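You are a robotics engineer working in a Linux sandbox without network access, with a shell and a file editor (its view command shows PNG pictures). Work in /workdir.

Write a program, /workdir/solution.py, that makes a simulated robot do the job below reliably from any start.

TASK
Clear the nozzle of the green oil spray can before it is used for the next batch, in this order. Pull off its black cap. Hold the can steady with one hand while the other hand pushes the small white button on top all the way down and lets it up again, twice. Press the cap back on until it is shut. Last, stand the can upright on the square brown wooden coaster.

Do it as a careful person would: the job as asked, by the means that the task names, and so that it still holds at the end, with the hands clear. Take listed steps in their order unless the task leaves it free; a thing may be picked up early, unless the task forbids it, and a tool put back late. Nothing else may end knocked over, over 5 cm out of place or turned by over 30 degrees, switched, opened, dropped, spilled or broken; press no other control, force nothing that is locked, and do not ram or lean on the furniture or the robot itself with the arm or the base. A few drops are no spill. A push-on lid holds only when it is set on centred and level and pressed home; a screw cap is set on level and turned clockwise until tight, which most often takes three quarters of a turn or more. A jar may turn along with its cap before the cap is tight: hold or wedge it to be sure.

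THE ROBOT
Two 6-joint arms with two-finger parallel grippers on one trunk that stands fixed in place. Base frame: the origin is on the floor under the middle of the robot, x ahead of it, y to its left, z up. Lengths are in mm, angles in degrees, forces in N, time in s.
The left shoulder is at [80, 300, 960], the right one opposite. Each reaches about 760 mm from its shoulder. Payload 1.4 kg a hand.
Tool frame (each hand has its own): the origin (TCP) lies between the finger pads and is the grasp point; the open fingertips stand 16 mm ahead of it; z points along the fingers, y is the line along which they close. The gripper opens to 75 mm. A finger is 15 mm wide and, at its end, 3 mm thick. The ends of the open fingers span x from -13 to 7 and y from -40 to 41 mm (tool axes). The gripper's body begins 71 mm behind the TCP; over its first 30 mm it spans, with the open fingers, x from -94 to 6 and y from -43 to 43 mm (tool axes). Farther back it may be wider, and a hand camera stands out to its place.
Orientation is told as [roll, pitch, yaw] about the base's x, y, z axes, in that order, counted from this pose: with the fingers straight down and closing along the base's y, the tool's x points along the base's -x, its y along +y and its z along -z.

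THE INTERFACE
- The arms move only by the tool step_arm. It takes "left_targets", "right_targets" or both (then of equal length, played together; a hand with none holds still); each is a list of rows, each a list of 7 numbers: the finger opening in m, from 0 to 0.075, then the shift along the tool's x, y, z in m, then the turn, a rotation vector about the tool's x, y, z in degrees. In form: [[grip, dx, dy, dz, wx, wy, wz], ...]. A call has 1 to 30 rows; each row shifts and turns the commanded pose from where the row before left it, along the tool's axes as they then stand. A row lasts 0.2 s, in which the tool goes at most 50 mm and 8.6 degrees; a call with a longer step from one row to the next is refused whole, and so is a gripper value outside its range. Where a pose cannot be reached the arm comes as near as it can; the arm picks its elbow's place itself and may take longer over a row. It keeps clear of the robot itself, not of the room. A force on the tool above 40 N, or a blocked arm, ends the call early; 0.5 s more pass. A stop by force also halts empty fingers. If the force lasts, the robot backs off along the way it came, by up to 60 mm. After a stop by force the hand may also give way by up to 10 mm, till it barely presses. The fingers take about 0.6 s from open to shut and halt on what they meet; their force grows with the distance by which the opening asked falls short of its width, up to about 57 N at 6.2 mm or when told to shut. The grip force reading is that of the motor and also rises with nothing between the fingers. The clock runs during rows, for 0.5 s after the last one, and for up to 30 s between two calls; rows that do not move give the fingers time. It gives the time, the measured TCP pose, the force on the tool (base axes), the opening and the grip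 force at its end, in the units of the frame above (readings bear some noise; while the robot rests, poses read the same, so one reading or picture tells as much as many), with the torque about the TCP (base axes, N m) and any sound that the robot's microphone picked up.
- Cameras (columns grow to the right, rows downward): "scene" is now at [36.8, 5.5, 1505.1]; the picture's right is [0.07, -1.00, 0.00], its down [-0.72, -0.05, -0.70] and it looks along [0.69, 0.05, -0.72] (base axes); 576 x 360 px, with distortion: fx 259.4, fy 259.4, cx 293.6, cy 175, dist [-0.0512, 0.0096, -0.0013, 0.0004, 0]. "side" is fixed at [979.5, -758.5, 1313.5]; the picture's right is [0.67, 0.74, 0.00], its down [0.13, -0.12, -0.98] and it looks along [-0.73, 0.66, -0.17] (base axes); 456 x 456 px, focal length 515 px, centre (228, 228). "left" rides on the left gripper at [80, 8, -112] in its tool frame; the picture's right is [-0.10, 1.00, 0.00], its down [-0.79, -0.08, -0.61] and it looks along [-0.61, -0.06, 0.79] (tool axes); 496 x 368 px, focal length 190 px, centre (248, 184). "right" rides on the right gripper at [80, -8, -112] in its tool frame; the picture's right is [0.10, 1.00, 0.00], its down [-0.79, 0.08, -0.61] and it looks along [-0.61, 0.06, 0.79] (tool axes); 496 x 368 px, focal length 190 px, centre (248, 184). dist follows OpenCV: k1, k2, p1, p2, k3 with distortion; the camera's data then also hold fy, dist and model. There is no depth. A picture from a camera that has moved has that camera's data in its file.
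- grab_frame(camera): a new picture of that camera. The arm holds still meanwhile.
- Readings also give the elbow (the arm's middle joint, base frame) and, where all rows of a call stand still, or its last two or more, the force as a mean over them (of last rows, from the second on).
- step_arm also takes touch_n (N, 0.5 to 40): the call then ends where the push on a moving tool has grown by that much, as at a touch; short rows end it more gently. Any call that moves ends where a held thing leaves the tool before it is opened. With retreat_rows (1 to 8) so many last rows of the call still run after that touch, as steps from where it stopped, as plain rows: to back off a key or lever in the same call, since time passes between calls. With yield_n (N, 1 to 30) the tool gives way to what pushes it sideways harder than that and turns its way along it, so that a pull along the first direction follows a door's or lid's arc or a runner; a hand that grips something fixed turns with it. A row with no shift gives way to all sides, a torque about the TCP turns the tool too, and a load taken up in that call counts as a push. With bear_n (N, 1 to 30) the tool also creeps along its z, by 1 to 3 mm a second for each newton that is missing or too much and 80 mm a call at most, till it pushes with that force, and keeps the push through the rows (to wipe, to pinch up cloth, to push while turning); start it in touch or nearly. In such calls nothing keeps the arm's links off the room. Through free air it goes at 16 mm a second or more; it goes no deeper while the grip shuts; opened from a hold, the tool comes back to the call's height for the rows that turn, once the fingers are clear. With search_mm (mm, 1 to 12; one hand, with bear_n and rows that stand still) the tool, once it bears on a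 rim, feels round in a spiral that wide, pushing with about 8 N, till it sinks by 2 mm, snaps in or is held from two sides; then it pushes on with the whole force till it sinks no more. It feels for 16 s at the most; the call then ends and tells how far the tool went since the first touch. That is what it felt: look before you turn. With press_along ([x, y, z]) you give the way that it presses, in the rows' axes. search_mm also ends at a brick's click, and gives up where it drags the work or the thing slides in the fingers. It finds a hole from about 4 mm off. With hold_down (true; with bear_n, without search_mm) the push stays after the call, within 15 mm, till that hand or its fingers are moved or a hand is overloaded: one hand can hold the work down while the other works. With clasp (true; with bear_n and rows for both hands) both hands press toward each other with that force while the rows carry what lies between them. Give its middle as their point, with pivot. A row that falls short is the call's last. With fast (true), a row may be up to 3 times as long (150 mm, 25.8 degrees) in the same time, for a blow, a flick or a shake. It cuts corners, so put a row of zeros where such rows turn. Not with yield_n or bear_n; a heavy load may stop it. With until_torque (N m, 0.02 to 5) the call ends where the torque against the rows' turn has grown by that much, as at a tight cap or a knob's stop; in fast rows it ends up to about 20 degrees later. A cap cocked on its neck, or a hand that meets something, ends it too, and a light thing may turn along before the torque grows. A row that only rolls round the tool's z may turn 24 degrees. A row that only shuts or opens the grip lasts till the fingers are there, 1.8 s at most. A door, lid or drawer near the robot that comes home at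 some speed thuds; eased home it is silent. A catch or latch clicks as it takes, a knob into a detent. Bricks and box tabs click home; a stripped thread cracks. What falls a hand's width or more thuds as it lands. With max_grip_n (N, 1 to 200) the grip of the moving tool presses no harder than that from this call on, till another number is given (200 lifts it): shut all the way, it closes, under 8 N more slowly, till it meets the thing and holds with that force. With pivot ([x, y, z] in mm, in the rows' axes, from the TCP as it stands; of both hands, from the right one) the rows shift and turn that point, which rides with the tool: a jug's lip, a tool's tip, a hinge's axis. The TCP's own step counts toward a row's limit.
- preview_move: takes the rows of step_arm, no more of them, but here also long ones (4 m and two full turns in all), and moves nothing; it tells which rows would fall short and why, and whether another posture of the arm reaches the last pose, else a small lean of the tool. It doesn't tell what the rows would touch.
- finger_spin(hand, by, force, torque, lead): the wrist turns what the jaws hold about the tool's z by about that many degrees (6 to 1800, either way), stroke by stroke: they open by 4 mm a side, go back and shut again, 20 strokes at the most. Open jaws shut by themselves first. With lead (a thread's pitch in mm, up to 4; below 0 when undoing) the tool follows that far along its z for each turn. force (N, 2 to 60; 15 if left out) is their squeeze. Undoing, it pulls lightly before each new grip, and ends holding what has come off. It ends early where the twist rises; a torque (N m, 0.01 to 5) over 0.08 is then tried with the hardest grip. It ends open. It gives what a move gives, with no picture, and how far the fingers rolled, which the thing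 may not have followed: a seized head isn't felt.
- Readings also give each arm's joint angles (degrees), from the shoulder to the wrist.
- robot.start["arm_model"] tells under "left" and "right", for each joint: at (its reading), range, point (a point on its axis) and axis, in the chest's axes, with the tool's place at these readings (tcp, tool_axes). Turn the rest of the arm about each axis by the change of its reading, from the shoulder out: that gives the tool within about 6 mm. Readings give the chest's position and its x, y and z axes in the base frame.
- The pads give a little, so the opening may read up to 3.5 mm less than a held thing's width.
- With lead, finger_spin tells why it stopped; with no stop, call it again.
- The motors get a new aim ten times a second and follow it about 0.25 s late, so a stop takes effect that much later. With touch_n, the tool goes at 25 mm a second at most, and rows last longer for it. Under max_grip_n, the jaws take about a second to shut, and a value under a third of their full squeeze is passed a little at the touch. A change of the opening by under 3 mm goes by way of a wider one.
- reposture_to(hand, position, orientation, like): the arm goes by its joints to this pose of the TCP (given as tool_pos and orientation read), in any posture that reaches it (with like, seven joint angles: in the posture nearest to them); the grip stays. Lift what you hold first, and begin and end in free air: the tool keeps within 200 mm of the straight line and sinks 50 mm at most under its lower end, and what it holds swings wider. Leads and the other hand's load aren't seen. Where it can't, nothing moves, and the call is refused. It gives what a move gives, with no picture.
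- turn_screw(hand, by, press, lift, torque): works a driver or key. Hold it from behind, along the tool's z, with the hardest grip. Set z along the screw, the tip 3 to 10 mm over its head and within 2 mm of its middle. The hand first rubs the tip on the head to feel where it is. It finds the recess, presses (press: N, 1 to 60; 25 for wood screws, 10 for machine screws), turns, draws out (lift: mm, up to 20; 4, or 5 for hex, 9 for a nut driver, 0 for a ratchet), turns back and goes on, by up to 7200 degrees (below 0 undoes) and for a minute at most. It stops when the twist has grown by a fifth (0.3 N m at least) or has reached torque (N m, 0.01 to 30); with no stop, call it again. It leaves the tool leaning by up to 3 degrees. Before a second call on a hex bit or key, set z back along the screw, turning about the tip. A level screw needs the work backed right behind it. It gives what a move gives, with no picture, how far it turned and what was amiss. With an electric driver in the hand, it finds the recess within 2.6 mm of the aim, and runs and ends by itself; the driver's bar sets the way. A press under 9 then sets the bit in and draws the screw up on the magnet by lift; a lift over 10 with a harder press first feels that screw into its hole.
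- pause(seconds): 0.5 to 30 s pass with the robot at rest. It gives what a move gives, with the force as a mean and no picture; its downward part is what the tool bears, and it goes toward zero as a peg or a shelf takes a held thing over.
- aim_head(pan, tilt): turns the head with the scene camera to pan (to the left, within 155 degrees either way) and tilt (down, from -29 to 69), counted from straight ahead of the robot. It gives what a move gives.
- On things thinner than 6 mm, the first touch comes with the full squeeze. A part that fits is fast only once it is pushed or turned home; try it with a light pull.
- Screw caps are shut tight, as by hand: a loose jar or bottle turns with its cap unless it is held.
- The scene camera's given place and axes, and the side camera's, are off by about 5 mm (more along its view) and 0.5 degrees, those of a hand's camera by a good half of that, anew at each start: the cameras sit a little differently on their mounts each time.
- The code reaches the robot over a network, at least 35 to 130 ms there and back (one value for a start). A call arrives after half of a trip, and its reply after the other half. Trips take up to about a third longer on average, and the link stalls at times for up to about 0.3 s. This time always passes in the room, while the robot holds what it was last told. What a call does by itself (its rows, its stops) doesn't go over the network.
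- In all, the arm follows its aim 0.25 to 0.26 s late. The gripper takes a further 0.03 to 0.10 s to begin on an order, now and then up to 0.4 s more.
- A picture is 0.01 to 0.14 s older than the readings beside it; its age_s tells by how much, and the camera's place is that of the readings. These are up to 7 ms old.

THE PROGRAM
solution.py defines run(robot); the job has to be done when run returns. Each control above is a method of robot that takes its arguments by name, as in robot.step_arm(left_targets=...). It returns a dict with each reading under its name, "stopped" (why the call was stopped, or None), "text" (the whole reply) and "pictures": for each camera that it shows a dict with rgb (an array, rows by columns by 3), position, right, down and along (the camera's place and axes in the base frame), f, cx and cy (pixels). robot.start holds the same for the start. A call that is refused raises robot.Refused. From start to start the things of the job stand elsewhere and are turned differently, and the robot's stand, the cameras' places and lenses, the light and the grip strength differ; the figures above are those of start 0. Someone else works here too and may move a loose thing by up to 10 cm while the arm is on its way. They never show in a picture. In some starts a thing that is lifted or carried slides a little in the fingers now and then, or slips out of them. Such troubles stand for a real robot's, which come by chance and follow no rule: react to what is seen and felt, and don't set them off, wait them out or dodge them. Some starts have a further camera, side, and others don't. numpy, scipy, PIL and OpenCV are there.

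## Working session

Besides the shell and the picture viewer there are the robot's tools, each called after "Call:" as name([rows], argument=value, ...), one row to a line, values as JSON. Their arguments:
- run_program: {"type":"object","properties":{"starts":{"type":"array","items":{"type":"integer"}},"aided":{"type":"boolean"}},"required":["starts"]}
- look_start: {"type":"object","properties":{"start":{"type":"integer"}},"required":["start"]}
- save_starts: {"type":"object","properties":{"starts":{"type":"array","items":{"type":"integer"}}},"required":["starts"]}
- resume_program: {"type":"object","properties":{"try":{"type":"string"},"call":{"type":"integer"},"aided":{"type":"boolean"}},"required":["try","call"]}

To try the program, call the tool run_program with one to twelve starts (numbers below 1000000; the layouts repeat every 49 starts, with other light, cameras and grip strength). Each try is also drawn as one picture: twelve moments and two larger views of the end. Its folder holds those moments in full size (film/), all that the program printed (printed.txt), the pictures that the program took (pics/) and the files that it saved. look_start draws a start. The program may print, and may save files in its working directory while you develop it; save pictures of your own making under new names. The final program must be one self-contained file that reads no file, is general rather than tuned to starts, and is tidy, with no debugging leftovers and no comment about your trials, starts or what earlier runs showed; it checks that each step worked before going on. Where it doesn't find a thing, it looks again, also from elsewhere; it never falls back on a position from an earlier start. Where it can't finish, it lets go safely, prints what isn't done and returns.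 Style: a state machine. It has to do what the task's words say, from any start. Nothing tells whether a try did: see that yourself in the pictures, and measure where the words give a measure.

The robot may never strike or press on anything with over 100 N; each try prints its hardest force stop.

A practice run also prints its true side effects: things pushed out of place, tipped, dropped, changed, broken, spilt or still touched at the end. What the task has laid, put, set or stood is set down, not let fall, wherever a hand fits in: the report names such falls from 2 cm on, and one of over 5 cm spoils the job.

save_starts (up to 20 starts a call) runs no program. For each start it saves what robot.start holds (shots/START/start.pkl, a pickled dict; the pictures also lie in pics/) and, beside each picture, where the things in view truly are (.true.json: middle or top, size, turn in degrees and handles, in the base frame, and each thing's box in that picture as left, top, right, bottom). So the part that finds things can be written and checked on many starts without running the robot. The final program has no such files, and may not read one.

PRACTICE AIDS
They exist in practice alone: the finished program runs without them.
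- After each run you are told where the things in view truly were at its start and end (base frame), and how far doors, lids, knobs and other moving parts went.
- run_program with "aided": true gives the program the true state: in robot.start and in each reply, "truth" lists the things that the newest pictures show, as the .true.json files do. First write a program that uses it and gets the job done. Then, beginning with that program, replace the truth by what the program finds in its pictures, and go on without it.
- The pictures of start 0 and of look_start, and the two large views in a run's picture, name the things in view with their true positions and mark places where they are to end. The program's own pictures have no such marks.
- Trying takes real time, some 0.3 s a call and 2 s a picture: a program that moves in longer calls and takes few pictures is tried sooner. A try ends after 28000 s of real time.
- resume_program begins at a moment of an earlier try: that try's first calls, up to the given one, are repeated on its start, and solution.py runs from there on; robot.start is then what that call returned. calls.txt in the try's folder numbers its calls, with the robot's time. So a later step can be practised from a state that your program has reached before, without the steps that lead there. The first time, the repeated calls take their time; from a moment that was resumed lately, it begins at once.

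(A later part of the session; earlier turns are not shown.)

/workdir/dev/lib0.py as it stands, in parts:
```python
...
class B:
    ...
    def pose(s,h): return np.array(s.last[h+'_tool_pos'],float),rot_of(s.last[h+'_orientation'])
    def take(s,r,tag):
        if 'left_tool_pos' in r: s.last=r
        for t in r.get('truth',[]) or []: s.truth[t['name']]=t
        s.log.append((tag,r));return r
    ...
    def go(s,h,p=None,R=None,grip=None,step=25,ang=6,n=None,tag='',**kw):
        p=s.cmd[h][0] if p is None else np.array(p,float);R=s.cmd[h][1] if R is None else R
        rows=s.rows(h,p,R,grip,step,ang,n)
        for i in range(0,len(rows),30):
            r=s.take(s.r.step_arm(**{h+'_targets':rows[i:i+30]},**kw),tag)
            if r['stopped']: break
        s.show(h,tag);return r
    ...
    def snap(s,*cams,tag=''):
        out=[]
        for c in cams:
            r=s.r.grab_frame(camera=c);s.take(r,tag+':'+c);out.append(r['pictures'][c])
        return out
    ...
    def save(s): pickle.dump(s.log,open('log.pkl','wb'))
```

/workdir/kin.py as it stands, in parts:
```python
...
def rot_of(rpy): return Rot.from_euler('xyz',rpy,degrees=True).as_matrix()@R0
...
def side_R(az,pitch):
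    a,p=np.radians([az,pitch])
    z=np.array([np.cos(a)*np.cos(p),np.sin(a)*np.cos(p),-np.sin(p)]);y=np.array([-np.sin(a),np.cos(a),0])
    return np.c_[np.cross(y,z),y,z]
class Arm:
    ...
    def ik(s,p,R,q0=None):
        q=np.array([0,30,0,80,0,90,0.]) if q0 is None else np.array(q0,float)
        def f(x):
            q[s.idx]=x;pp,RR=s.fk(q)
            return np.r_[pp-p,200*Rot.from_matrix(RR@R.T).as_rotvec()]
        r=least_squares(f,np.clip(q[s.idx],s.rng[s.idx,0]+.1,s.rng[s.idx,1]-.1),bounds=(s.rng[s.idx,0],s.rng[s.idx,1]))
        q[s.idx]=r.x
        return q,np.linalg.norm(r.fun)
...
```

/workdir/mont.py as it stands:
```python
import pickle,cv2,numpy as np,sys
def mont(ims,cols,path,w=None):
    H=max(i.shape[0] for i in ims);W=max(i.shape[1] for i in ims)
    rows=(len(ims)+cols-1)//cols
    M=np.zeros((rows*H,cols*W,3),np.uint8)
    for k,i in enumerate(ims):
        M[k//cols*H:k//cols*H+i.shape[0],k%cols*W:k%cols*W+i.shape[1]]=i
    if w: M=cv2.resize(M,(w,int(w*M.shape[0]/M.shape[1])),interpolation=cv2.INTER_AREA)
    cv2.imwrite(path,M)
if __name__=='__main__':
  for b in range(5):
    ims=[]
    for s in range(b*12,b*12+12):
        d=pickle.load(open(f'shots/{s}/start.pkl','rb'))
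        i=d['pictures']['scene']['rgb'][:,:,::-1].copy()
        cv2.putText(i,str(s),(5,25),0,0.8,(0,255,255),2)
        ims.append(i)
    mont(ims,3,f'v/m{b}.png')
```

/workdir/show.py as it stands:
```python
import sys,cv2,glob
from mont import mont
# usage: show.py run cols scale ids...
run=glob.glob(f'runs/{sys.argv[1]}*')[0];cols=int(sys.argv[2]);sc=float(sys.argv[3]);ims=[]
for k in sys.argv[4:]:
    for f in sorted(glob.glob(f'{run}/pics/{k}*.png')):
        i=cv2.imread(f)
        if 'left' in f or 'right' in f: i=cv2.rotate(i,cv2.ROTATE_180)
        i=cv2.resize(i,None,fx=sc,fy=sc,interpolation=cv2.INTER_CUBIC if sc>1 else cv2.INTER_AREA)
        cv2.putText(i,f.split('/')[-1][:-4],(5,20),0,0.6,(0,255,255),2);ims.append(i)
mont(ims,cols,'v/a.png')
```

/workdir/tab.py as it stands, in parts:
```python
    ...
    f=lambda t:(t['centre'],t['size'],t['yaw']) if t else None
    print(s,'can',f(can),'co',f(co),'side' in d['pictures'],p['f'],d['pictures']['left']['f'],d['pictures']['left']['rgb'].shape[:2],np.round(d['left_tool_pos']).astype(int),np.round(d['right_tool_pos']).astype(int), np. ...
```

View /workdir/v/a.png

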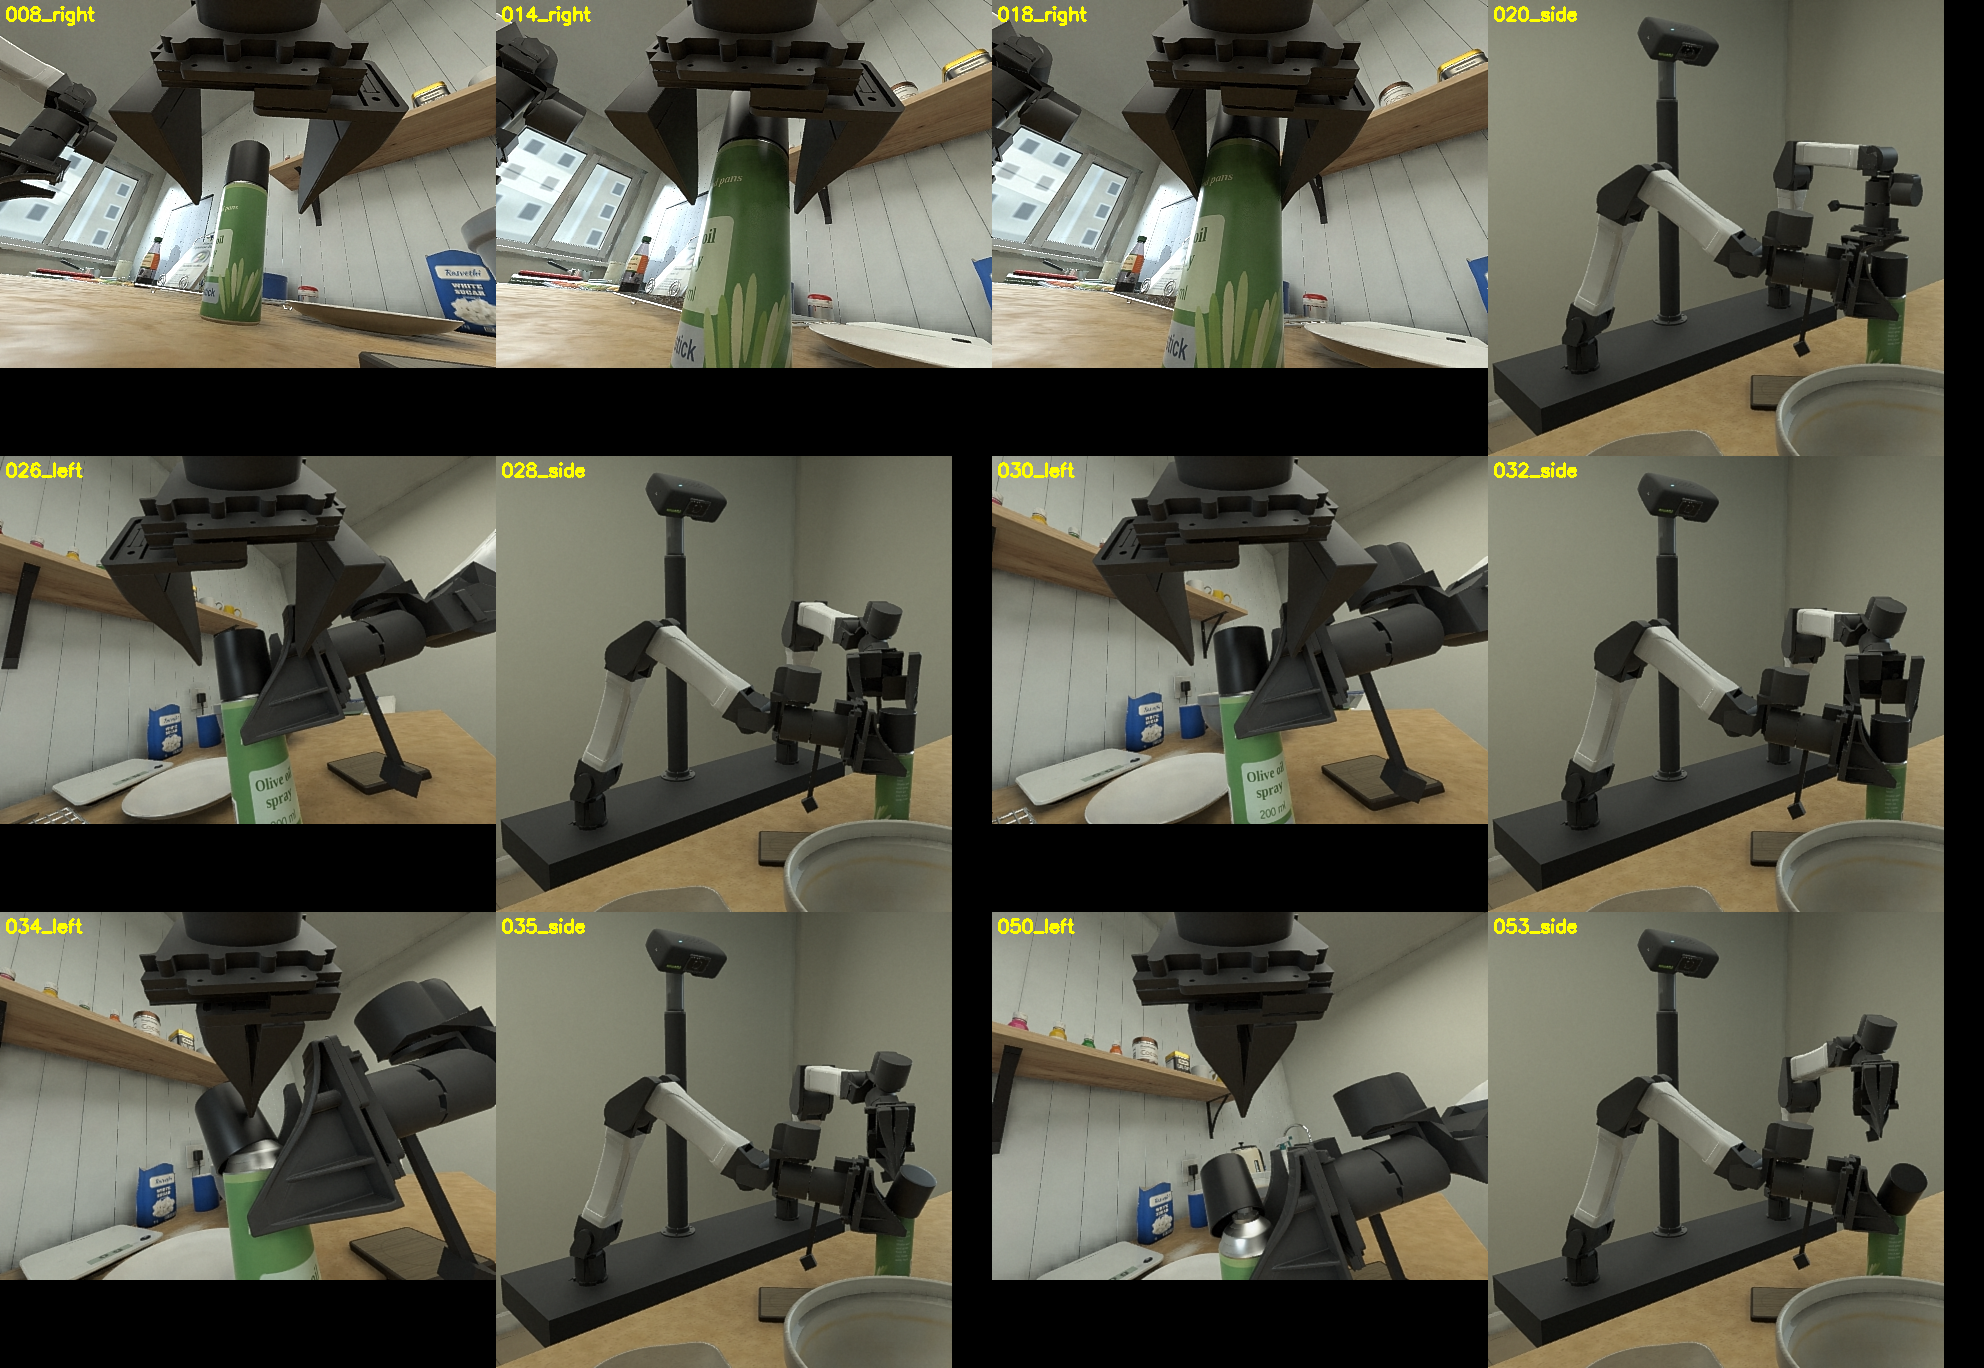

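```bash
cd /workdir; cat > top.py <<'E'
import pickle,cv2,numpy as np,json
from mont import mont
def project(p,P):
    d=P-p['position'];z=d@p['along'];x=d@p['right']/z;y=d@p['down']/z
    if 'dist' in p:
        k1,k2,p1,p2,k3=p['dist'];r=x*x+y*y;g=1+k1*r+k2*r*r+k3*r**3
        x,y=x*g+2*p1*x*y+p2*(r+2*x*x),y*g+p1*(r+2*y*y)+2*p2*x*y
    return np.stack([p['cx']+p['f']*x,p['cy']+p.get('fy',p['f'])*y],-1)
X,Y=np.meshgrid(np.arange(950,250,-4.),np.arange(600,-600,-4.),indexing='ij')
ims=[]
for s in range(49):
    d=pickle.load(open(f'shots/{s}/start.pkl','rb'));p=d['pictures']['scene']
    uv=project(p,np.stack([X,Y,X*0+940],-1)).astype(np.float32)
    i=cv2.remap(p['rgb'][:,:,::-1],uv[...,0],uv[...,1],cv2.INTER_LINEAR)
    for x in (400,500,600): cv2.line(i,(0,(950-x)//4),(8,(950-x)//4),(0,255,255),1);cv2.line(i,(146,(950-x)//4),(154,(950-x)//4),(0,255,255),1)
    cv2.putText(i,str(s),(5,25),0,0.8,(0,255,255),2);ims.append(i)
mont(ims,6,'v/a.png')
E
python3 top.py
cat > r2.py <<'E'
from kin import *
import pickle
np.set_printoptions(precision=0,suppress=True,linewidth=150)
d=pickle.load(open('shots/0/start.pkl','rb'))
A={h:Arm(d['arm_model'][h],np.array(d['chest position'])) for h in ('left','right')}
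for x in (480,520,560,600):
  for y in (50,100,150,200):
    azl=np.degrees(np.arctan2(y-300,x-60))
    o=[]
    for p in (25,30,35):
        q,e=A['left'].ik(np.array([x,y,1168]),side_R(azl-5,p));o.append('%d:%3d/%3d%s'%(p,q[3],q[4],'X' if e>1 else ' '))
    q,e=A['right'].ik(np.array([x,y,1040]),side_R(azl-5+120,8),[40,30,0,80,0,90,0])
    print(x,y,round(azl),o,q,round(e))
E
python3 r2.py
```

```text
480 50 -31 ['25: 76/ 31 ', '30: 66/ 41 ', '35: 54/ 52 '] [ 25.  26.   0.  95. -15.  32. -13.] 0
480 100 -25 ['25: 81/ 31 ', '30: 72/ 40 ', '35: 62/ 50 '] [ 30.  33.   0.  83. -11.  31. -13.] 0
480 150 -20 ['25: 85/ 31 ', '30: 77/ 40 ', '35: 68/ 49 '] [ 34.  44.   0.  66.  -3.  30. -14.] 0
480 200 -13 ['25: 88/ 31 ', '30: 80/ 40 ', '35: 71/ 49 '] [ 37.  60.   0.  35.  13.  27. -16.] 0
520 50 -29 ['25: 65/ 33 ', '30: 53/ 45 ', '35: 36/ 58 '] [ 23.  35.   0.  80.  -7.  28. -16.] 0
520 100 -23 ['25: 72/ 32 ', '30: 62/ 42 ', '35: 48/ 54 '] [ 28.  43.   0.  65.  -1.  27. -16.] 0
520 150 -18 ['25: 77/ 31 ', '30: 67/ 41 ', '35: 56/ 52 '] [ 31.  57.   0.  41.  11.  26. -17.] 0
520 200 -12 ['25: 80/ 31 ', '30: 71/ 41 ', '35: 60/ 51 '] [ 35.  73.   0.  14.  17.  25. -13.] 17
560 50 -27 ['25: 51/ 37 ', '30: 32/ 52 ', '35: 13/ 65X'] [ 21.  46.   0.  60.   4.  24. -18.] 0
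560 100 -22 ['25: 60/ 35 ', '30: 46/ 47 ', '35: 13/ 69 '] [ 25.  58.   0.  38.  14.  24. -19.] 0
560 150 -17 ['25: 66/ 33 ', '30: 54/ 44 ', '35: 37/ 58 '] [ 29.  72.   0.  14.  18.  24. -14.] 14
560 200 -11 ['25: 70/ 32 ', '30: 59/ 43 ', '35: 44/ 55 '] [33. 75.  0. 14.  8. 26. -8.] 40
600 50 -25 ['25: 24/ 48 ', '30: 13/ 56X', '35: 13/ 59X'] [ 20.  69.   0.  16.  28.  21. -22.] 0
600 100 -20 ['25: 42/ 40 ', '30: 13/ 60X', '35: 13/ 62X'] [ 24.  73.   0.  14.  18.  22. -14.] 17
600 150 -16 ['25: 51/ 37 ', '30: 31/ 53 ', '35: 13/ 65X'] [28. 75.  0. 14.  9. 25. -9.] 39
600 200 -10 ['25: 56/ 36 ', '30: 40/ 49 ', '35: 13/ 67X'] [31. 77.  0. 14.  2. 27. -6.] 66
```

View /workdir/v/a.png

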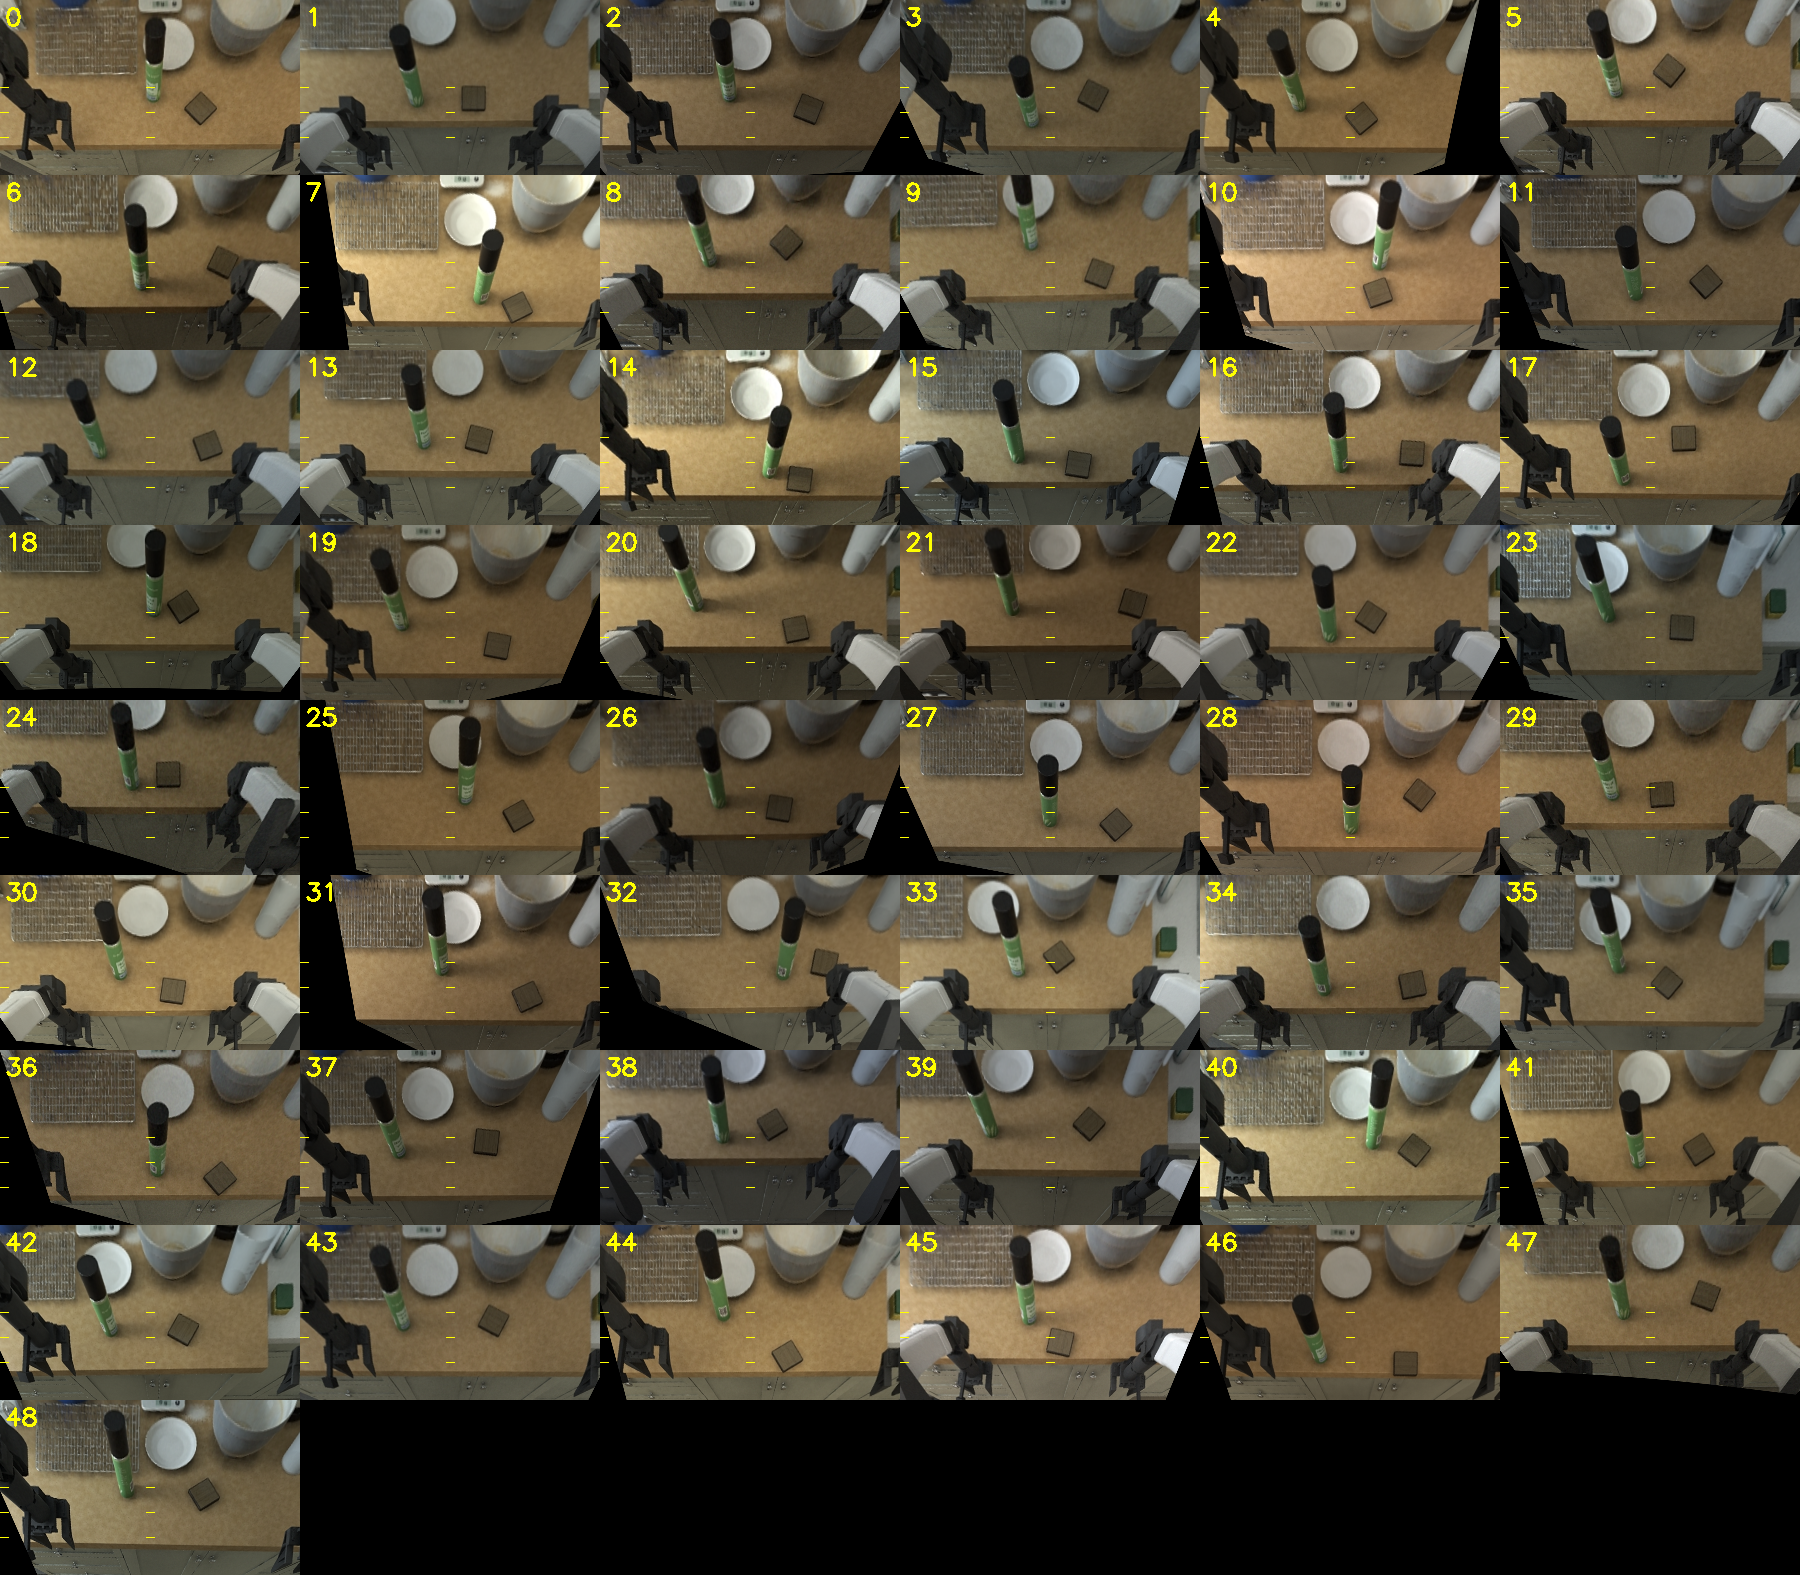

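```bash
cd /workdir; cat > util.py <<'E'
import pickle,cv2,numpy as np,json,glob
from kin import *
from mont import mont
np.set_printoptions(precision=1,suppress=True,linewidth=170)
def project(p,P):
    d=P-p['position'];z=d@p['along'];x=d@p['right']/z;y=d@p['down']/z
    if 'dist' in p:
        k1,k2,p1,p2,k3=p['dist'];r=x*x+y*y;g=1+k1*r+k2*r*r+k3*r**3
        x,y=x*g+2*p1*x*y+p2*(r+2*x*x),y*g+p1*(r+2*y*y)+2*p2*x*y
    return np.stack([p['cx']+p['f']*x,p['cy']+p.get('fy',p['f'])*y],-1)
def load(run):
    return pickle.load(open(glob.glob(f'runs/{run}*')[0]+'/log.pkl','rb'))
E
cat > fing.py <<'E'
from util import *
L=load('004');last=None;ims=[]
Z,X=np.meshgrid(np.arange(40,-160,-.33),np.arange(-130,110,.33))
def rect(p,t,R,y,name):
    P=t+np.stack([X,X*0+y,Z],-1)@R.T
    uv=project(p,P).astype(np.float32)
    i=cv2.remap(p['rgb'][:,:,::-1],uv[...,0],uv[...,1],cv2.INTER_CUBIC)
    i=(255*(i/255.)**.55).astype(np.uint8)
    for z in range(-160,41,20):
        cv2.line(i,(int((40-z)/.33),0),(int((40-z)/.33),800),(0,200,200) if z else (0,0,255),1);cv2.putText(i,str(z),(int((40-z)/.33),40),0,.4,(0,255,255))
    for x in range(-120,111,20):
        cv2.line(i,(0,int((x+130)/.33)),(800,int((x+130)/.33)),(0,200,200) if x else (0,0,255),1);cv2.putText(i,str(x),(0,int((x+130)/.33)),0,.4,(0,255,255))
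    cv2.putText(i,name,(5,20),0,.6,(0,255,255),2)
    ims.append(i)
for tag,r in L:
    if 'left_tool_pos' in r: last=r
    t,R=np.array(last['right_tool_pos']),rot_of(last['right_orientation'])
    if tag=='pre2:right': rect(r['pictures']['right'],t,R,37.5,tag)
    if tag=='grip:left': rect(r['pictures']['left'],t,R,35,tag)
    if tag=='pre:left': rect(r['pictures']['left'],t,R,35,tag)
mont(ims,3,'v/a.png')
E
python3 fing.py
```

```text
(no output)
```

View /workdir/v/a.png

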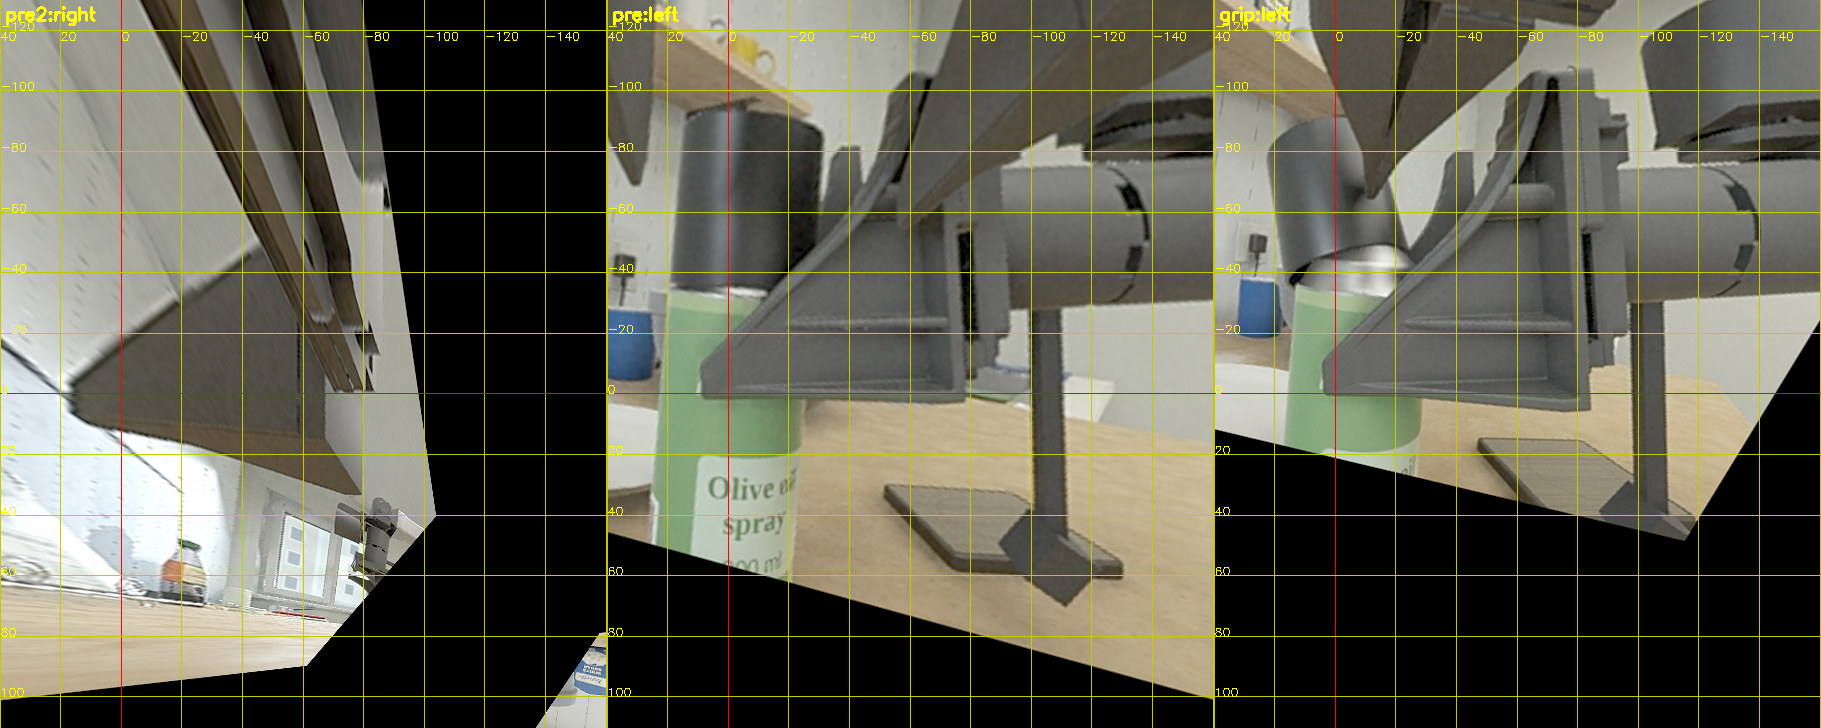

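```bash
cd /workdir; cat > clear.py <<'E'
from util import *
from scipy.spatial import cKDTree
def cloud(w):
    P=[]
    for z in np.arange(16,-68,-2.):
        top=-np.interp(-z,[-16,36,43,50,70],[4,45,60,94,94]);t=min(3+.293*(16-z),25)
        for x in np.arange(7,top-1,-2.):
            for y in np.linspace(0,t,max(2,int(t/3))):
                P+= [(x,w/2+y,z),(x,-w/2-y,z)]
    for z in (-62,-71,-85,-100):
        for x in np.arange(-94,7,3.):
            for y in np.arange(-43,44,3.): P.append((x,y,z))
    for x in np.arange(-20,98,3.):
        r=5 if x<62 else 14
        for y in (-r,0,r):
            for z in (-r,0,r): P.append((x,y,-112+z))
    return np.array(P)
if __name__=='__main__':
  H=cloud(56);C=cloud(70)
  for ph,zh,sh in ((0,1046,0),(0,1046,6),(5,1040,0),(5,1040,6),(10,1030,6),(15,1015,6)):
    R=side_R(0,ph);T=cKDTree((H-[0,0,sh])@R.T+[0,0,zh])
    for pc,zc,sc in ((30,1116,0),(30,1116,6),(30,1122,5),(20,1116,5)):
        o=[]
        for D in (100,110,120,130,140,150,165,180):
            Rc=side_R(-D,pc)
            o.append(min(T.query((C-[0,0,sc])@Rc.T+[0,0,zc+dz])[0].min() for dz in (0,15)))
        print(ph,zh,sh,'|',pc,zc,sc,np.array(o))
E
python3 clear.py
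```

```text
0 1046 0 | 30 1116 0 [ 1.1  6.5  9.2 10.5  9.9 12.  18.2 24.5]
0 1046 0 | 30 1116 6 [ 2.5  8.1 10.9 12.1 13.2 16.4 23.5 29.9]
0 1046 0 | 30 1122 5 [ 3.8  8.7 12.  13.3 14.3 17.5 24.9 33.6]
0 1046 0 | 20 1116 5 [ 1.6  7.  10.3 11.8 12.3 15.6 22.5 28.8]
0 1046 6 | 30 1116 0 [ 6.6 12.  14.8 15.  14.6 17.  22.1 27.8]
0 1046 6 | 30 1116 6 [ 8.3 13.6 16.4 16.6 18.6 22.  27.7 33.3]
0 1046 6 | 30 1122 5 [ 9.5 14.6 17.3 18.6 19.7 22.9 30.7 37.3]
0 1046 6 | 20 1116 5 [ 7.1 12.8 15.9 16.5 17.3 21.  26.3 32.2]
5 1040 0 | 30 1116 0 [ 0.1  0.4  3.4  5.3  6.5  6.8 13.7 22.9]
5 1040 0 | 30 1116 6 [ 0.3  1.5  5.   7.   8.3 11.5 19.3 28.5]
5 1040 0 | 30 1122 5 [ 0.5  2.2  5.6  7.6  8.7 10.8 18.8 28.3]
5 1040 0 | 20 1116 5 [ 0.3  1.7  5.1  7.4  8.3 10.8 18.6 27.6]
5 1040 6 | 30 1116 0 [ 0.4  5.7  8.9 10.6 11.3 12.3 19.5 28.4]
5 1040 6 | 30 1116 6 [ 1.4  7.3 10.6 12.3 13.8 17.  25.  34.3]
5 1040 6 | 30 1122 5 [ 2.   7.9 11.2 12.9 13.8 16.7 24.8 34.2]
5 1040 6 | 20 1116 5 [ 0.7  7.3 10.7 12.7 13.4 16.4 24.1 32.6]
10 1030 6 | 30 1116 0 [ 0.3  0.6  1.6  3.7  5.1  6.5 13.8 22.9]
10 1030 6 | 30 1116 6 [ 0.2  0.1  3.3  5.4  7.3 10.4 18.6 28. ]
10 1030 6 | 30 1122 5 [ 0.4  1.1  4.   6.   7.4 10.3 18.4 27.7]
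10 1030 6 | 20 1116 5 [ 0.2  0.4  3.6  5.9  7.4  9.6 17.6 26.9]
15 1015 6 | 30 1116 0 [ 0.3  0.3  0.1  0.4  0.7  0.5  5.6 14.8]
15 1015 6 | 30 1116 6 [ 0.3  0.8  0.7  0.8  0.9  3.3 10.9 20.2]
15 1015 6 | 30 1122 5 [ 0.6  0.7  0.7  0.5  1.4  1.6  9.7 19. ]
15 1015 6 | 20 1116 5 [ 0.2  0.1  0.4  0.3  0.7  2.4 10.1 19.1]
```

```bash
cd /workdir; python3 - <<'E'
from util import *
L=load('004')
for tag,r in L:
    if tag in('up','pre2','grip') : 
        print(tag,[l for l in r['text'].split('\n') if not l.startswith(('left_','right_','chest','head','t:'))], r['stopped'])
E
cat > dev/lib1.py <<'E'
from scipy.optimize import least_squares
BASEY={'left':300,'right':-300}
def u(a): return np.array([np.cos(np.radians(a)),np.sin(np.radians(a)),0])
def radial(h,p): return np.degrees(np.arctan2(p[1]-BASEY[h],p[0]-60))
Z=np.array([0,0,1.])
def mv(b,h,p=None,R=None,fix=1,tag='',**kw):
    """move so that the measured pose gets to p,R"""
    for k in range(1+fix):
        pm,Rm=b.pose(h);pc,Rc=b.cmd[h]
        if k==0:
            p=pm if p is None else np.array(p,float);R=Rm if R is None else R
        elif np.linalg.norm(p-pm)<1.5 and np.degrees(Rot.from_matrix(R@Rm.T).magnitude())<.7: break
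        r=b.go(h,pc+p-pm,R@Rm.T@Rc,tag=tag,**kw)
        if r['stopped']: b.cmd[h]=b.pose(h);break
    notes(r)
    return r
def notes(r):
    n=[l for l in r['text'].split('\n') if not l.startswith(('left_','right_','chest','head','t:','left joints','right joints'))]
    if n: print('   NOTE',n)
def tr(b,*names):
    for n in names or ('oil spray can','spray can cap','spray button'):
        t=b.truth.get(n)
        if t: print('     ',n,t['centre'],t.get('tilt'),t.get('foot_top_z'),t.get('now'))
def ready(b,h):
    p,R=b.pose(h)
    if p[2]<1020: b.go(h,np.r_[p[:2],1025],tag='rise')
    t=np.array([335,BASEY[h]*1.1,1110.])
    b.go(h,t,side_R(radial(h,t),15),tag='ready',step=35,ang=8);notes(b.last)
E
cat > dev/e2.py <<'E'
def run(robot):
    b=B(robot)
    try:
        can=np.array(b.truth['oil spray can']['centre'])
        ready(b,'right');ready(b,'left')
        b.snap('scene','right','left',tag='ready')
        az=radial('right',can);RR=side_R(az,4)
        g=np.r_[can[:2],1048]-5*u(az)
        mv(b,'right',g-u(az)*70+30*Z,RR,tag='pre')
        b.snap('right','scene',tag='pre')
        mv(b,'right',g-u(az)*30,RR,tag='pre2')
        b.snap('right',tag='pre2')
        mv(b,'right',g,RR,tag='in',step=10)
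        b.snap('right',tag='in')
        b.go('right',grip=0,tag='grip')
        b.snap('right','scene',tag='grip');tr(b)
        mv(b,'right',g+20*Z,RR,tag='lift',step=10)
        b.snap('right',tag='lift');tr(b)
        W=np.array([480,70,0.]);az=98;RR=side_R(az,4)
        mv(b,'right',W+1068*Z-5*u(az),RR,tag='carry',step=15,ang=4)
        b.snap('right','scene',tag='carry');tr(b)
        for k in range(7):
            b.go('right',b.cmd['right'][0]-4*Z,tag='down',n=3)
        b.snap('right','scene',tag='down');tr(b)
        can=np.array(b.truth['oil spray can']['centre'])
        azl=-32;RL=side_R(azl,30)
        c=np.r_[can[:2],1116]-4*u(azl)
        mv(b,'left',c-u(azl)*70+20*Z,RL,tag='pre',grip=0.072)
        b.snap('left','scene','side',tag='pre')
        mv(b,'left',c-u(azl)*40,RL,tag='pre2')
        b.snap('left',tag='pre2')
        mv(b,'left',c,RL,tag='in',step=8)
        b.snap('left','scene','side','right',tag='in')
    finally: b.save()
E
cat dev/lib0.py dev/lib1.py dev/e2.py > solution.py
```

```text
up ['right hand out of reach, approached as far as the arm can: row 1 (row 1: joint 4 at its end (1 is at the shoulder); short by 21.0 mm and 0.0 degrees)', "right joints allow a turn about the tool's z of: [140.0, -60.0]"] None
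pre2 ["right joints allow a turn about the tool's z of: [120.0, -110.0]", 'stops so far: 1, the hardest at 40 N', 'stopped in row 3 (right hand): the force on the tool passed its limit at 40 N (the readings are from after the stop); the commanded pose is now the measured one'] stopped in row 3 (right hand): the force on the tool passed its limit at 40 N (the readings are from after the stop); the commanded pose is now the measured one
grip ["right joints allow a turn about the tool's z of: [120.0, -110.0]", 'stops so far: 1, the hardest at 40 N'] None
up ['left hand out of reach, approached as far as the arm can: row 1 (row 1: joint 4 at its end (1 is at the shoulder); short by 19.0 mm and 0.0 degrees)', "left joints allow a turn about the tool's z of: [120.0, -120.0]", 'stops so far: 1, the hardest at 40 N'] None
grip ["left joints allow a turn about the tool's z of: [110.0, -120.0]", 'heard: pop', 'stops so far: 1, the hardest at 40 N'] None
```

Call:
run_program(starts=[0], aided=true)

```text
start 0: the program ran to its end; ended at 40 s after 48 calls; force stops 0; side effects: oil spray is still touched; oil spray/cap is still touched; picture: runs/005_start0/film.png
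truly, at the start (base frame, mm): oil spray can middle [565.0, -15.0, 1016.0], turned -90.0 degrees; wooden coaster middle [510.0, -204.0, 944.0], turned -46.0 degrees; spray can cap middle [565.0, -15.0, 1104.0], turned -90.0 degrees
truly, at the end (base frame, mm): oil spray can middle [477.0, 78.0, 1017.0], turned -21.0 degrees; wooden coaster middle [510.0, -204.0, 944.0], turned -46.0 degrees; spray can cap middle [473.0, 79.0, 1106.0], turned -21.0 degrees; side plate middle [750.0, -75.0, 950.0], turned -90.0 degrees; cooling rack middle [770.0, 250.0, 949.0], turned -90.0 degrees
truly, parts that move: kitchen scale tare button slides from 0 (shut) to 2 (open) mm: -0 at the start, -0 to -0 on the way, -0 at the end
spray can cap [563.0, -11.0, 1106.0] 3 [1072.0, 1139.0] None
22.0 carry right p [ 480.5   64.8 1083.4] err [ -1.   -1.4 -11.6] ang [97.2  1.3  2.8] aerr [-0.6  0.8  2.8] F [-8.4, -3.3, -3.2] w 55.1 55.9 None []
23.1 carry right p [ 481.    64.7 1068.5] err [ -0.7  -1.7 -11.1] ang [98.3  3.9  0.1] aerr [-0.3  0.7  2.8] F [-9.7, -4.8, -3.7] w 55.1 56.8 None []
      oil spray can [478.0, 76.0, 1030.0] 2 [953.0, 1108.0] None
      spray can cap [476.0, 78.0, 1119.0] 2 [1086.0, 1151.0] None
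24.4 down right p [ 481.    64.6 1068.6] err [-0.7 -1.8 -7. ] ang [98.2  3.9 -0. ] aerr [-0.4  0.7  2.7] F [-0.7, -0.4, -1.4] w 55.1 56.8 None []
25.6 down right p [ 480.8   65.  1064.4] err [-0.9 -1.4 -7.2] ang [98.2  3.8 -0.2] aerr [-0.4  0.5  2.6] F [2.1, 0.3, 0.3] w 55.1 57.1 None []
26.8 down right p [ 480.8   65.1 1062.8] err [-0.9 -1.3 -4.8] ang [98.3  3.8 -0.3] aerr [-0.3  0.5  2.4] F [1.9, -0.3, 1.0] w 55.1 56.9 None []
28.0 down right p [ 480.6   65.1 1059. ] err [-1.1 -1.3 -4.6] ang [98.3  3.8 -0.2] aerr [-0.3  0.5  2.6] F [1.2, -0.1, -0.3] w 55.1 56.4 None []
29.2 down right p [ 480.1   65.1 1054.8] err [-1.6 -1.3 -4.8] ang [98.3  3.8 -0.4] aerr [-0.3  0.5  2.3] F [-2.9, -0.9, 0.9] w 55.1 56.9 None []
30.4 down right p [ 480.1   65.5 1054.7] err [-1.6 -0.9 -0.9] ang [98.4  3.5 -1.1] aerr [-0.3  0.3  1.6] F [1.6, 0.0, 1.0] w 55.1 56.8 None []
31.6 down right p [ 479.7   65.7 1054.9] err [-2.  -0.7  3.3] ang [98.5  3.2 -1.8] aerr [-0.1 -0.   1. ] F [6.3, 1.0, 2.2] w 55.1 56.3 None []
      oil spray can [477.0, 77.0, 1017.0] 3 [940.0, 1094.0] None
      spray can cap [473.0, 79.0, 1105.0] 3 [1073.0, 1138.0] None
34.3 pre left p [ 413.1  117.6 1137.2] err [-1.9  2.7  0.3] ang [-31.5  29.2  -0.3] aerr [ 0.6 -0.4 -0. ] F [-2.7, 3.1, -4.9] w 71.9 0.3 None []
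35.1 pre left p [ 414.9  115.8 1135.3] err [-1.3  2.3 -0.4] ang [-32.1  30.1  -0.1] aerr [ 0.5 -0.3 -0.1] F [-4.0, 2.0, -5.2] w 71.9 0.0 None []
36.4 pre2 left p [ 437.3  100.1 1115.5] err [-3.7  2.1 -0.9] ang [-32.4  30.6   0. ] aerr [ 0.1  0.3 -0.1] F [-1.6, 3.4, -1.4] w 71.9 0.0 None []
37.1 pre2 left p [ 441.    99.1 1119.4] err [-2.4  0.8  2.5] ang [-32.   29.4   0.2] aerr [ 0.1 -0.3  0.2] F [0.5, 0.2, 2.1] w 71.9 0.1 None []
38.8 in left p [ 474.2   80.4 1112.6] err [-1.8  2.1 -0.9] ang [-32.1  30.4   0.2] aerr [-0.1  0.1  0.4] F [-3.6, 2.3, -3.5] w 71.9 0.0 None []
39.6 in left p [ 475.2   78.5 1118.4] err [-0.2  1.5  1.5] ang [-32.   29.8  -0.1] aerr [-0.1 -0.1  0.3] F [-4.0, 3.2, -2.2] w 71.9 0.0 None []
```

```bash
cd /workdir; head -32 runs/005_start0/printed.txt | cut -c1-200; ls runs/005_start0/pics | grep png | tr '\n' ' '; tail -3 runs/005_start0/calls.txt; python3 show.py 005 4 1 $(ls runs/005_start0/pics | grep png | grep -v "^000" | grep -v scene | cut -c1-3 | tail -n +3)
```

```text
2.6 ready right p [ 334.6 -330.3 1114.2] err [-0.4 -0.3  4.2] ang [-5.9 15.3 -0.2] aerr [ 0.3  0.3 -0.2] F [1.1, -2.3, 4.5] w 75.1 0.0 None []
5.2 ready left p [ 334.4  330.7 1110. ] err [-0.6  0.7  0. ] ang [ 6.1 15.3  0.3] aerr [-0.1  0.3  0.3] F [1.2, -1.9, 1.1] w 75.1 0.1 None []
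8.8 pre right p [ 496.9  -52.5 1070.7] err [-3.2 -0.9 -3.3] ang [28.7  4.6  0.6] aerr [-0.5  0.9  0.3] F [-5.0, -3.6, -2.2] w 75.1 0.0 None []
9.6 pre right p [ 499.3  -50.3 1079.2] err [-3.6  0.6 -2.1] ang [29.8  3.6  0.2] aerr [-0.2  0.4  0.6] F [0.0, 0.4, 0.0] w 75.1 0.0 None []
11.0 pre2 right p [ 532.8  -32.8 1049. ] err [-5.3  0.  -1.1] ang [29.6  4.2 -0.1] aerr [-0.   0.6  0.5] F [-4.2, -2.9, 0.7] w 75.1 0.0 None []
11.8 pre2 right p [ 534.9  -32.8 1048.5] err [-4.9 -0.6 -0.6] ang [29.6  4.1 -0.1] aerr [0.1 0.7 0.4] F [-4.0, -1.5, 0.6] w 75.1 0.0 None []
13.1 in right p [ 562.7  -17.6 1052.1] err [-2.9 -0.7  3.5] ang [29.5  3.  -0.1] aerr [ 0.2 -0.3  0.3] F [-5.1, -2.5, -0.8] w 75.1 0.0 None []
13.8 in right p [ 562.   -16.9 1049.3] err [-1.5 -0.2  4.8] ang [29.5  3.5 -0.1] aerr [ 0.3 -0.8  0.2] F [-1.4, 0.0, 0.5] w 75.1 0.2 None []
15.4 grip right p [ 562.   -16.6 1049.5] err [-1.5  0.1  5. ] ang [29.5  3.6 -0.2] aerr [ 0.3 -0.7  0.1] F [-2.2, -1.4, 0.3] w 55.1 57.0 None []
      oil spray can [563.0, -11.0, 1016.0] 0 [940.0, 1092.0] None
      spray can cap [563.0, -11.0, 1105.0] 0 [1073.0, 1136.0] None
16.6 lift right p [ 562.   -17.2 1051.3] err [ -0.1   0.4 -11.7] ang [29.4  5.6 -0.1] aerr [ 0.2  0.9 -0. ] F [-0.6, 0.7, -3.9] w 55.1 56.5 None []
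17.6 lift right p [ 560.   -19.  1052.7] err [ -0.8  -1.1 -27. ] ang [29.4  6.6 -0. ] aerr [ 0.2  3.5 -0. ] F [1.7, 0.2, -3.9] w 55.1 56.2 None []
      oil spray can [559.0, -14.0, 1017.0] 3 [939.0, 1095.0] None
      spray can cap [563.0, -11.0, 1106.0] 3 [1072.0, 1139.0] None
22.0 carry right p [ 480.5   64.8 1083.4] err [ -1.   -1.4 -11.6] ang [97.2  1.3  2.8] aerr [-0.6  0.8  2.8] F [-8.4, -3.3, -3.2] w 55.1 55.9 None []
23.1 carry right p [ 481.    64.7 1068.5] err [ -0.7  -1.7 -11.1] ang [98.3  3.9  0.1] aerr [-0.3  0.7  2.8] F [-9.7, -4.8, -3.7] w 55.1 56.8 None []
      oil spray can [478.0, 76.0, 1030.0] 2 [953.0, 1108.0] None
      spray can cap [476.0, 78.0, 1119.0] 2 [1086.0, 1151.0] None
24.4 down right p [ 481.    64.6 1068.6] err [-0.7 -1.8 -7. ] ang [98.2  3.9 -0. ] aerr [-0.4  0.7  2.7] F [-0.7, -0.4, -1.4] w 55.1 56.8 None []
25.6 down right p [ 480.8   65.  1064.4] err [-0.9 -1.4 -7.2] ang [98.2  3.8 -0.2] aerr [-0.4  0.5  2.6] F [2.1, 0.3, 0.3] w 55.1 57.1 None []
26.8 down right p [ 480.8   65.1 1062.8] err [-0.9 -1.3 -4.8] ang [98.3  3.8 -0.3] aerr [-0.3  0.5  2.4] F [1.9, -0.3, 1.0] w 55.1 56.9 None []
28.0 down right p [ 480.6   65.1 1059. ] err [-1.1 -1.3 -4.6] ang [98.3  3.8 -0.2] aerr [-0.3  0.5  2.6] F [1.2, -0.1, -0.3] w 55.1 56.4 None []
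29.2 down right p [ 480.1   65.1 1054.8] err [-1.6 -1.3 -4.8] ang [98.3  3.8 -0.4] aerr [-0.3  0.5  2.3] F [-2.9, -0.9, 0.9] w 55.1 56.9 None []
30.4 down right p [ 480.1   65.5 1054.7] err [-1.6 -0.9 -0.9] ang [98.4  3.5 -1.1] aerr [-0.3  0.3  1.6] F [1.6, 0.0, 1.0] w 55.1 56.8 None []
31.6 down right p [ 479.7   65.7 1054.9] err [-2.  -0.7  3.3] ang [98.5  3.2 -1.8] aerr [-0.1 -0.   1. ] F [6.3, 1.0, 2.2] w 55.1 56.3 None []
      oil spray can [477.0, 77.0, 1017.0] 3 [940.0, 1094.0] None
      spray can cap [473.0, 79.0, 1105.0] 3 [1073.0, 1138.0] None
34.3 pre left p [ 413.1  117.6 1137.2] err [-1.9  2.7  0.3] ang [-31.5  29.2  -0.3] aerr [ 0.6 -0.4 -0. ] F [-2.7, 3.1, -4.9] w 71.9 0.3 None []
35.1 pre left p [ 414.9  115.8 1135.3] err [-1.3  2.3 -0.4] ang [-32.1  30.1  -0.1] aerr [ 0.5 -0.3 -0.1] F [-4.0, 2.0, -5.2] w 71.9 0.0 None []
36.4 pre2 left p [ 437.3  100.1 1115.5] err [-3.7  2.1 -0.9] ang [-32.4  30.6   0. ] aerr [ 0.1  0.3 -0.1] F [-1.6, 3.4, -1.4] w 71.9 0.0 None []
37.1 pre2 left p [ 441.    99.1 1119.4] err [-2.4  0.8  2.5] ang [-32.   29.4   0.2] aerr [ 0.1 -0.3  0.2] F [0.5, 0.2, 2.1] w 71.9 0.1 None []
000_left.png 000_right.png 000_scene.png 000_side.png 004_scene.png 005_right.png 006_left.png 009_right.png 010_scene.png 013_right.png 016_right.png 019_right.png 020_scene.png 023_right.png 027_right.png 028_scene.png 037_right.png 038_scene.png 041_left.png 042_scene.png 043_side.png 046_left.png 049_left.png 050_scene.png 051_side.png 052_right.png 46 39.8 s grab_frame
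47 39.9 s grab_frame
48 40.0 s grab_frame
```

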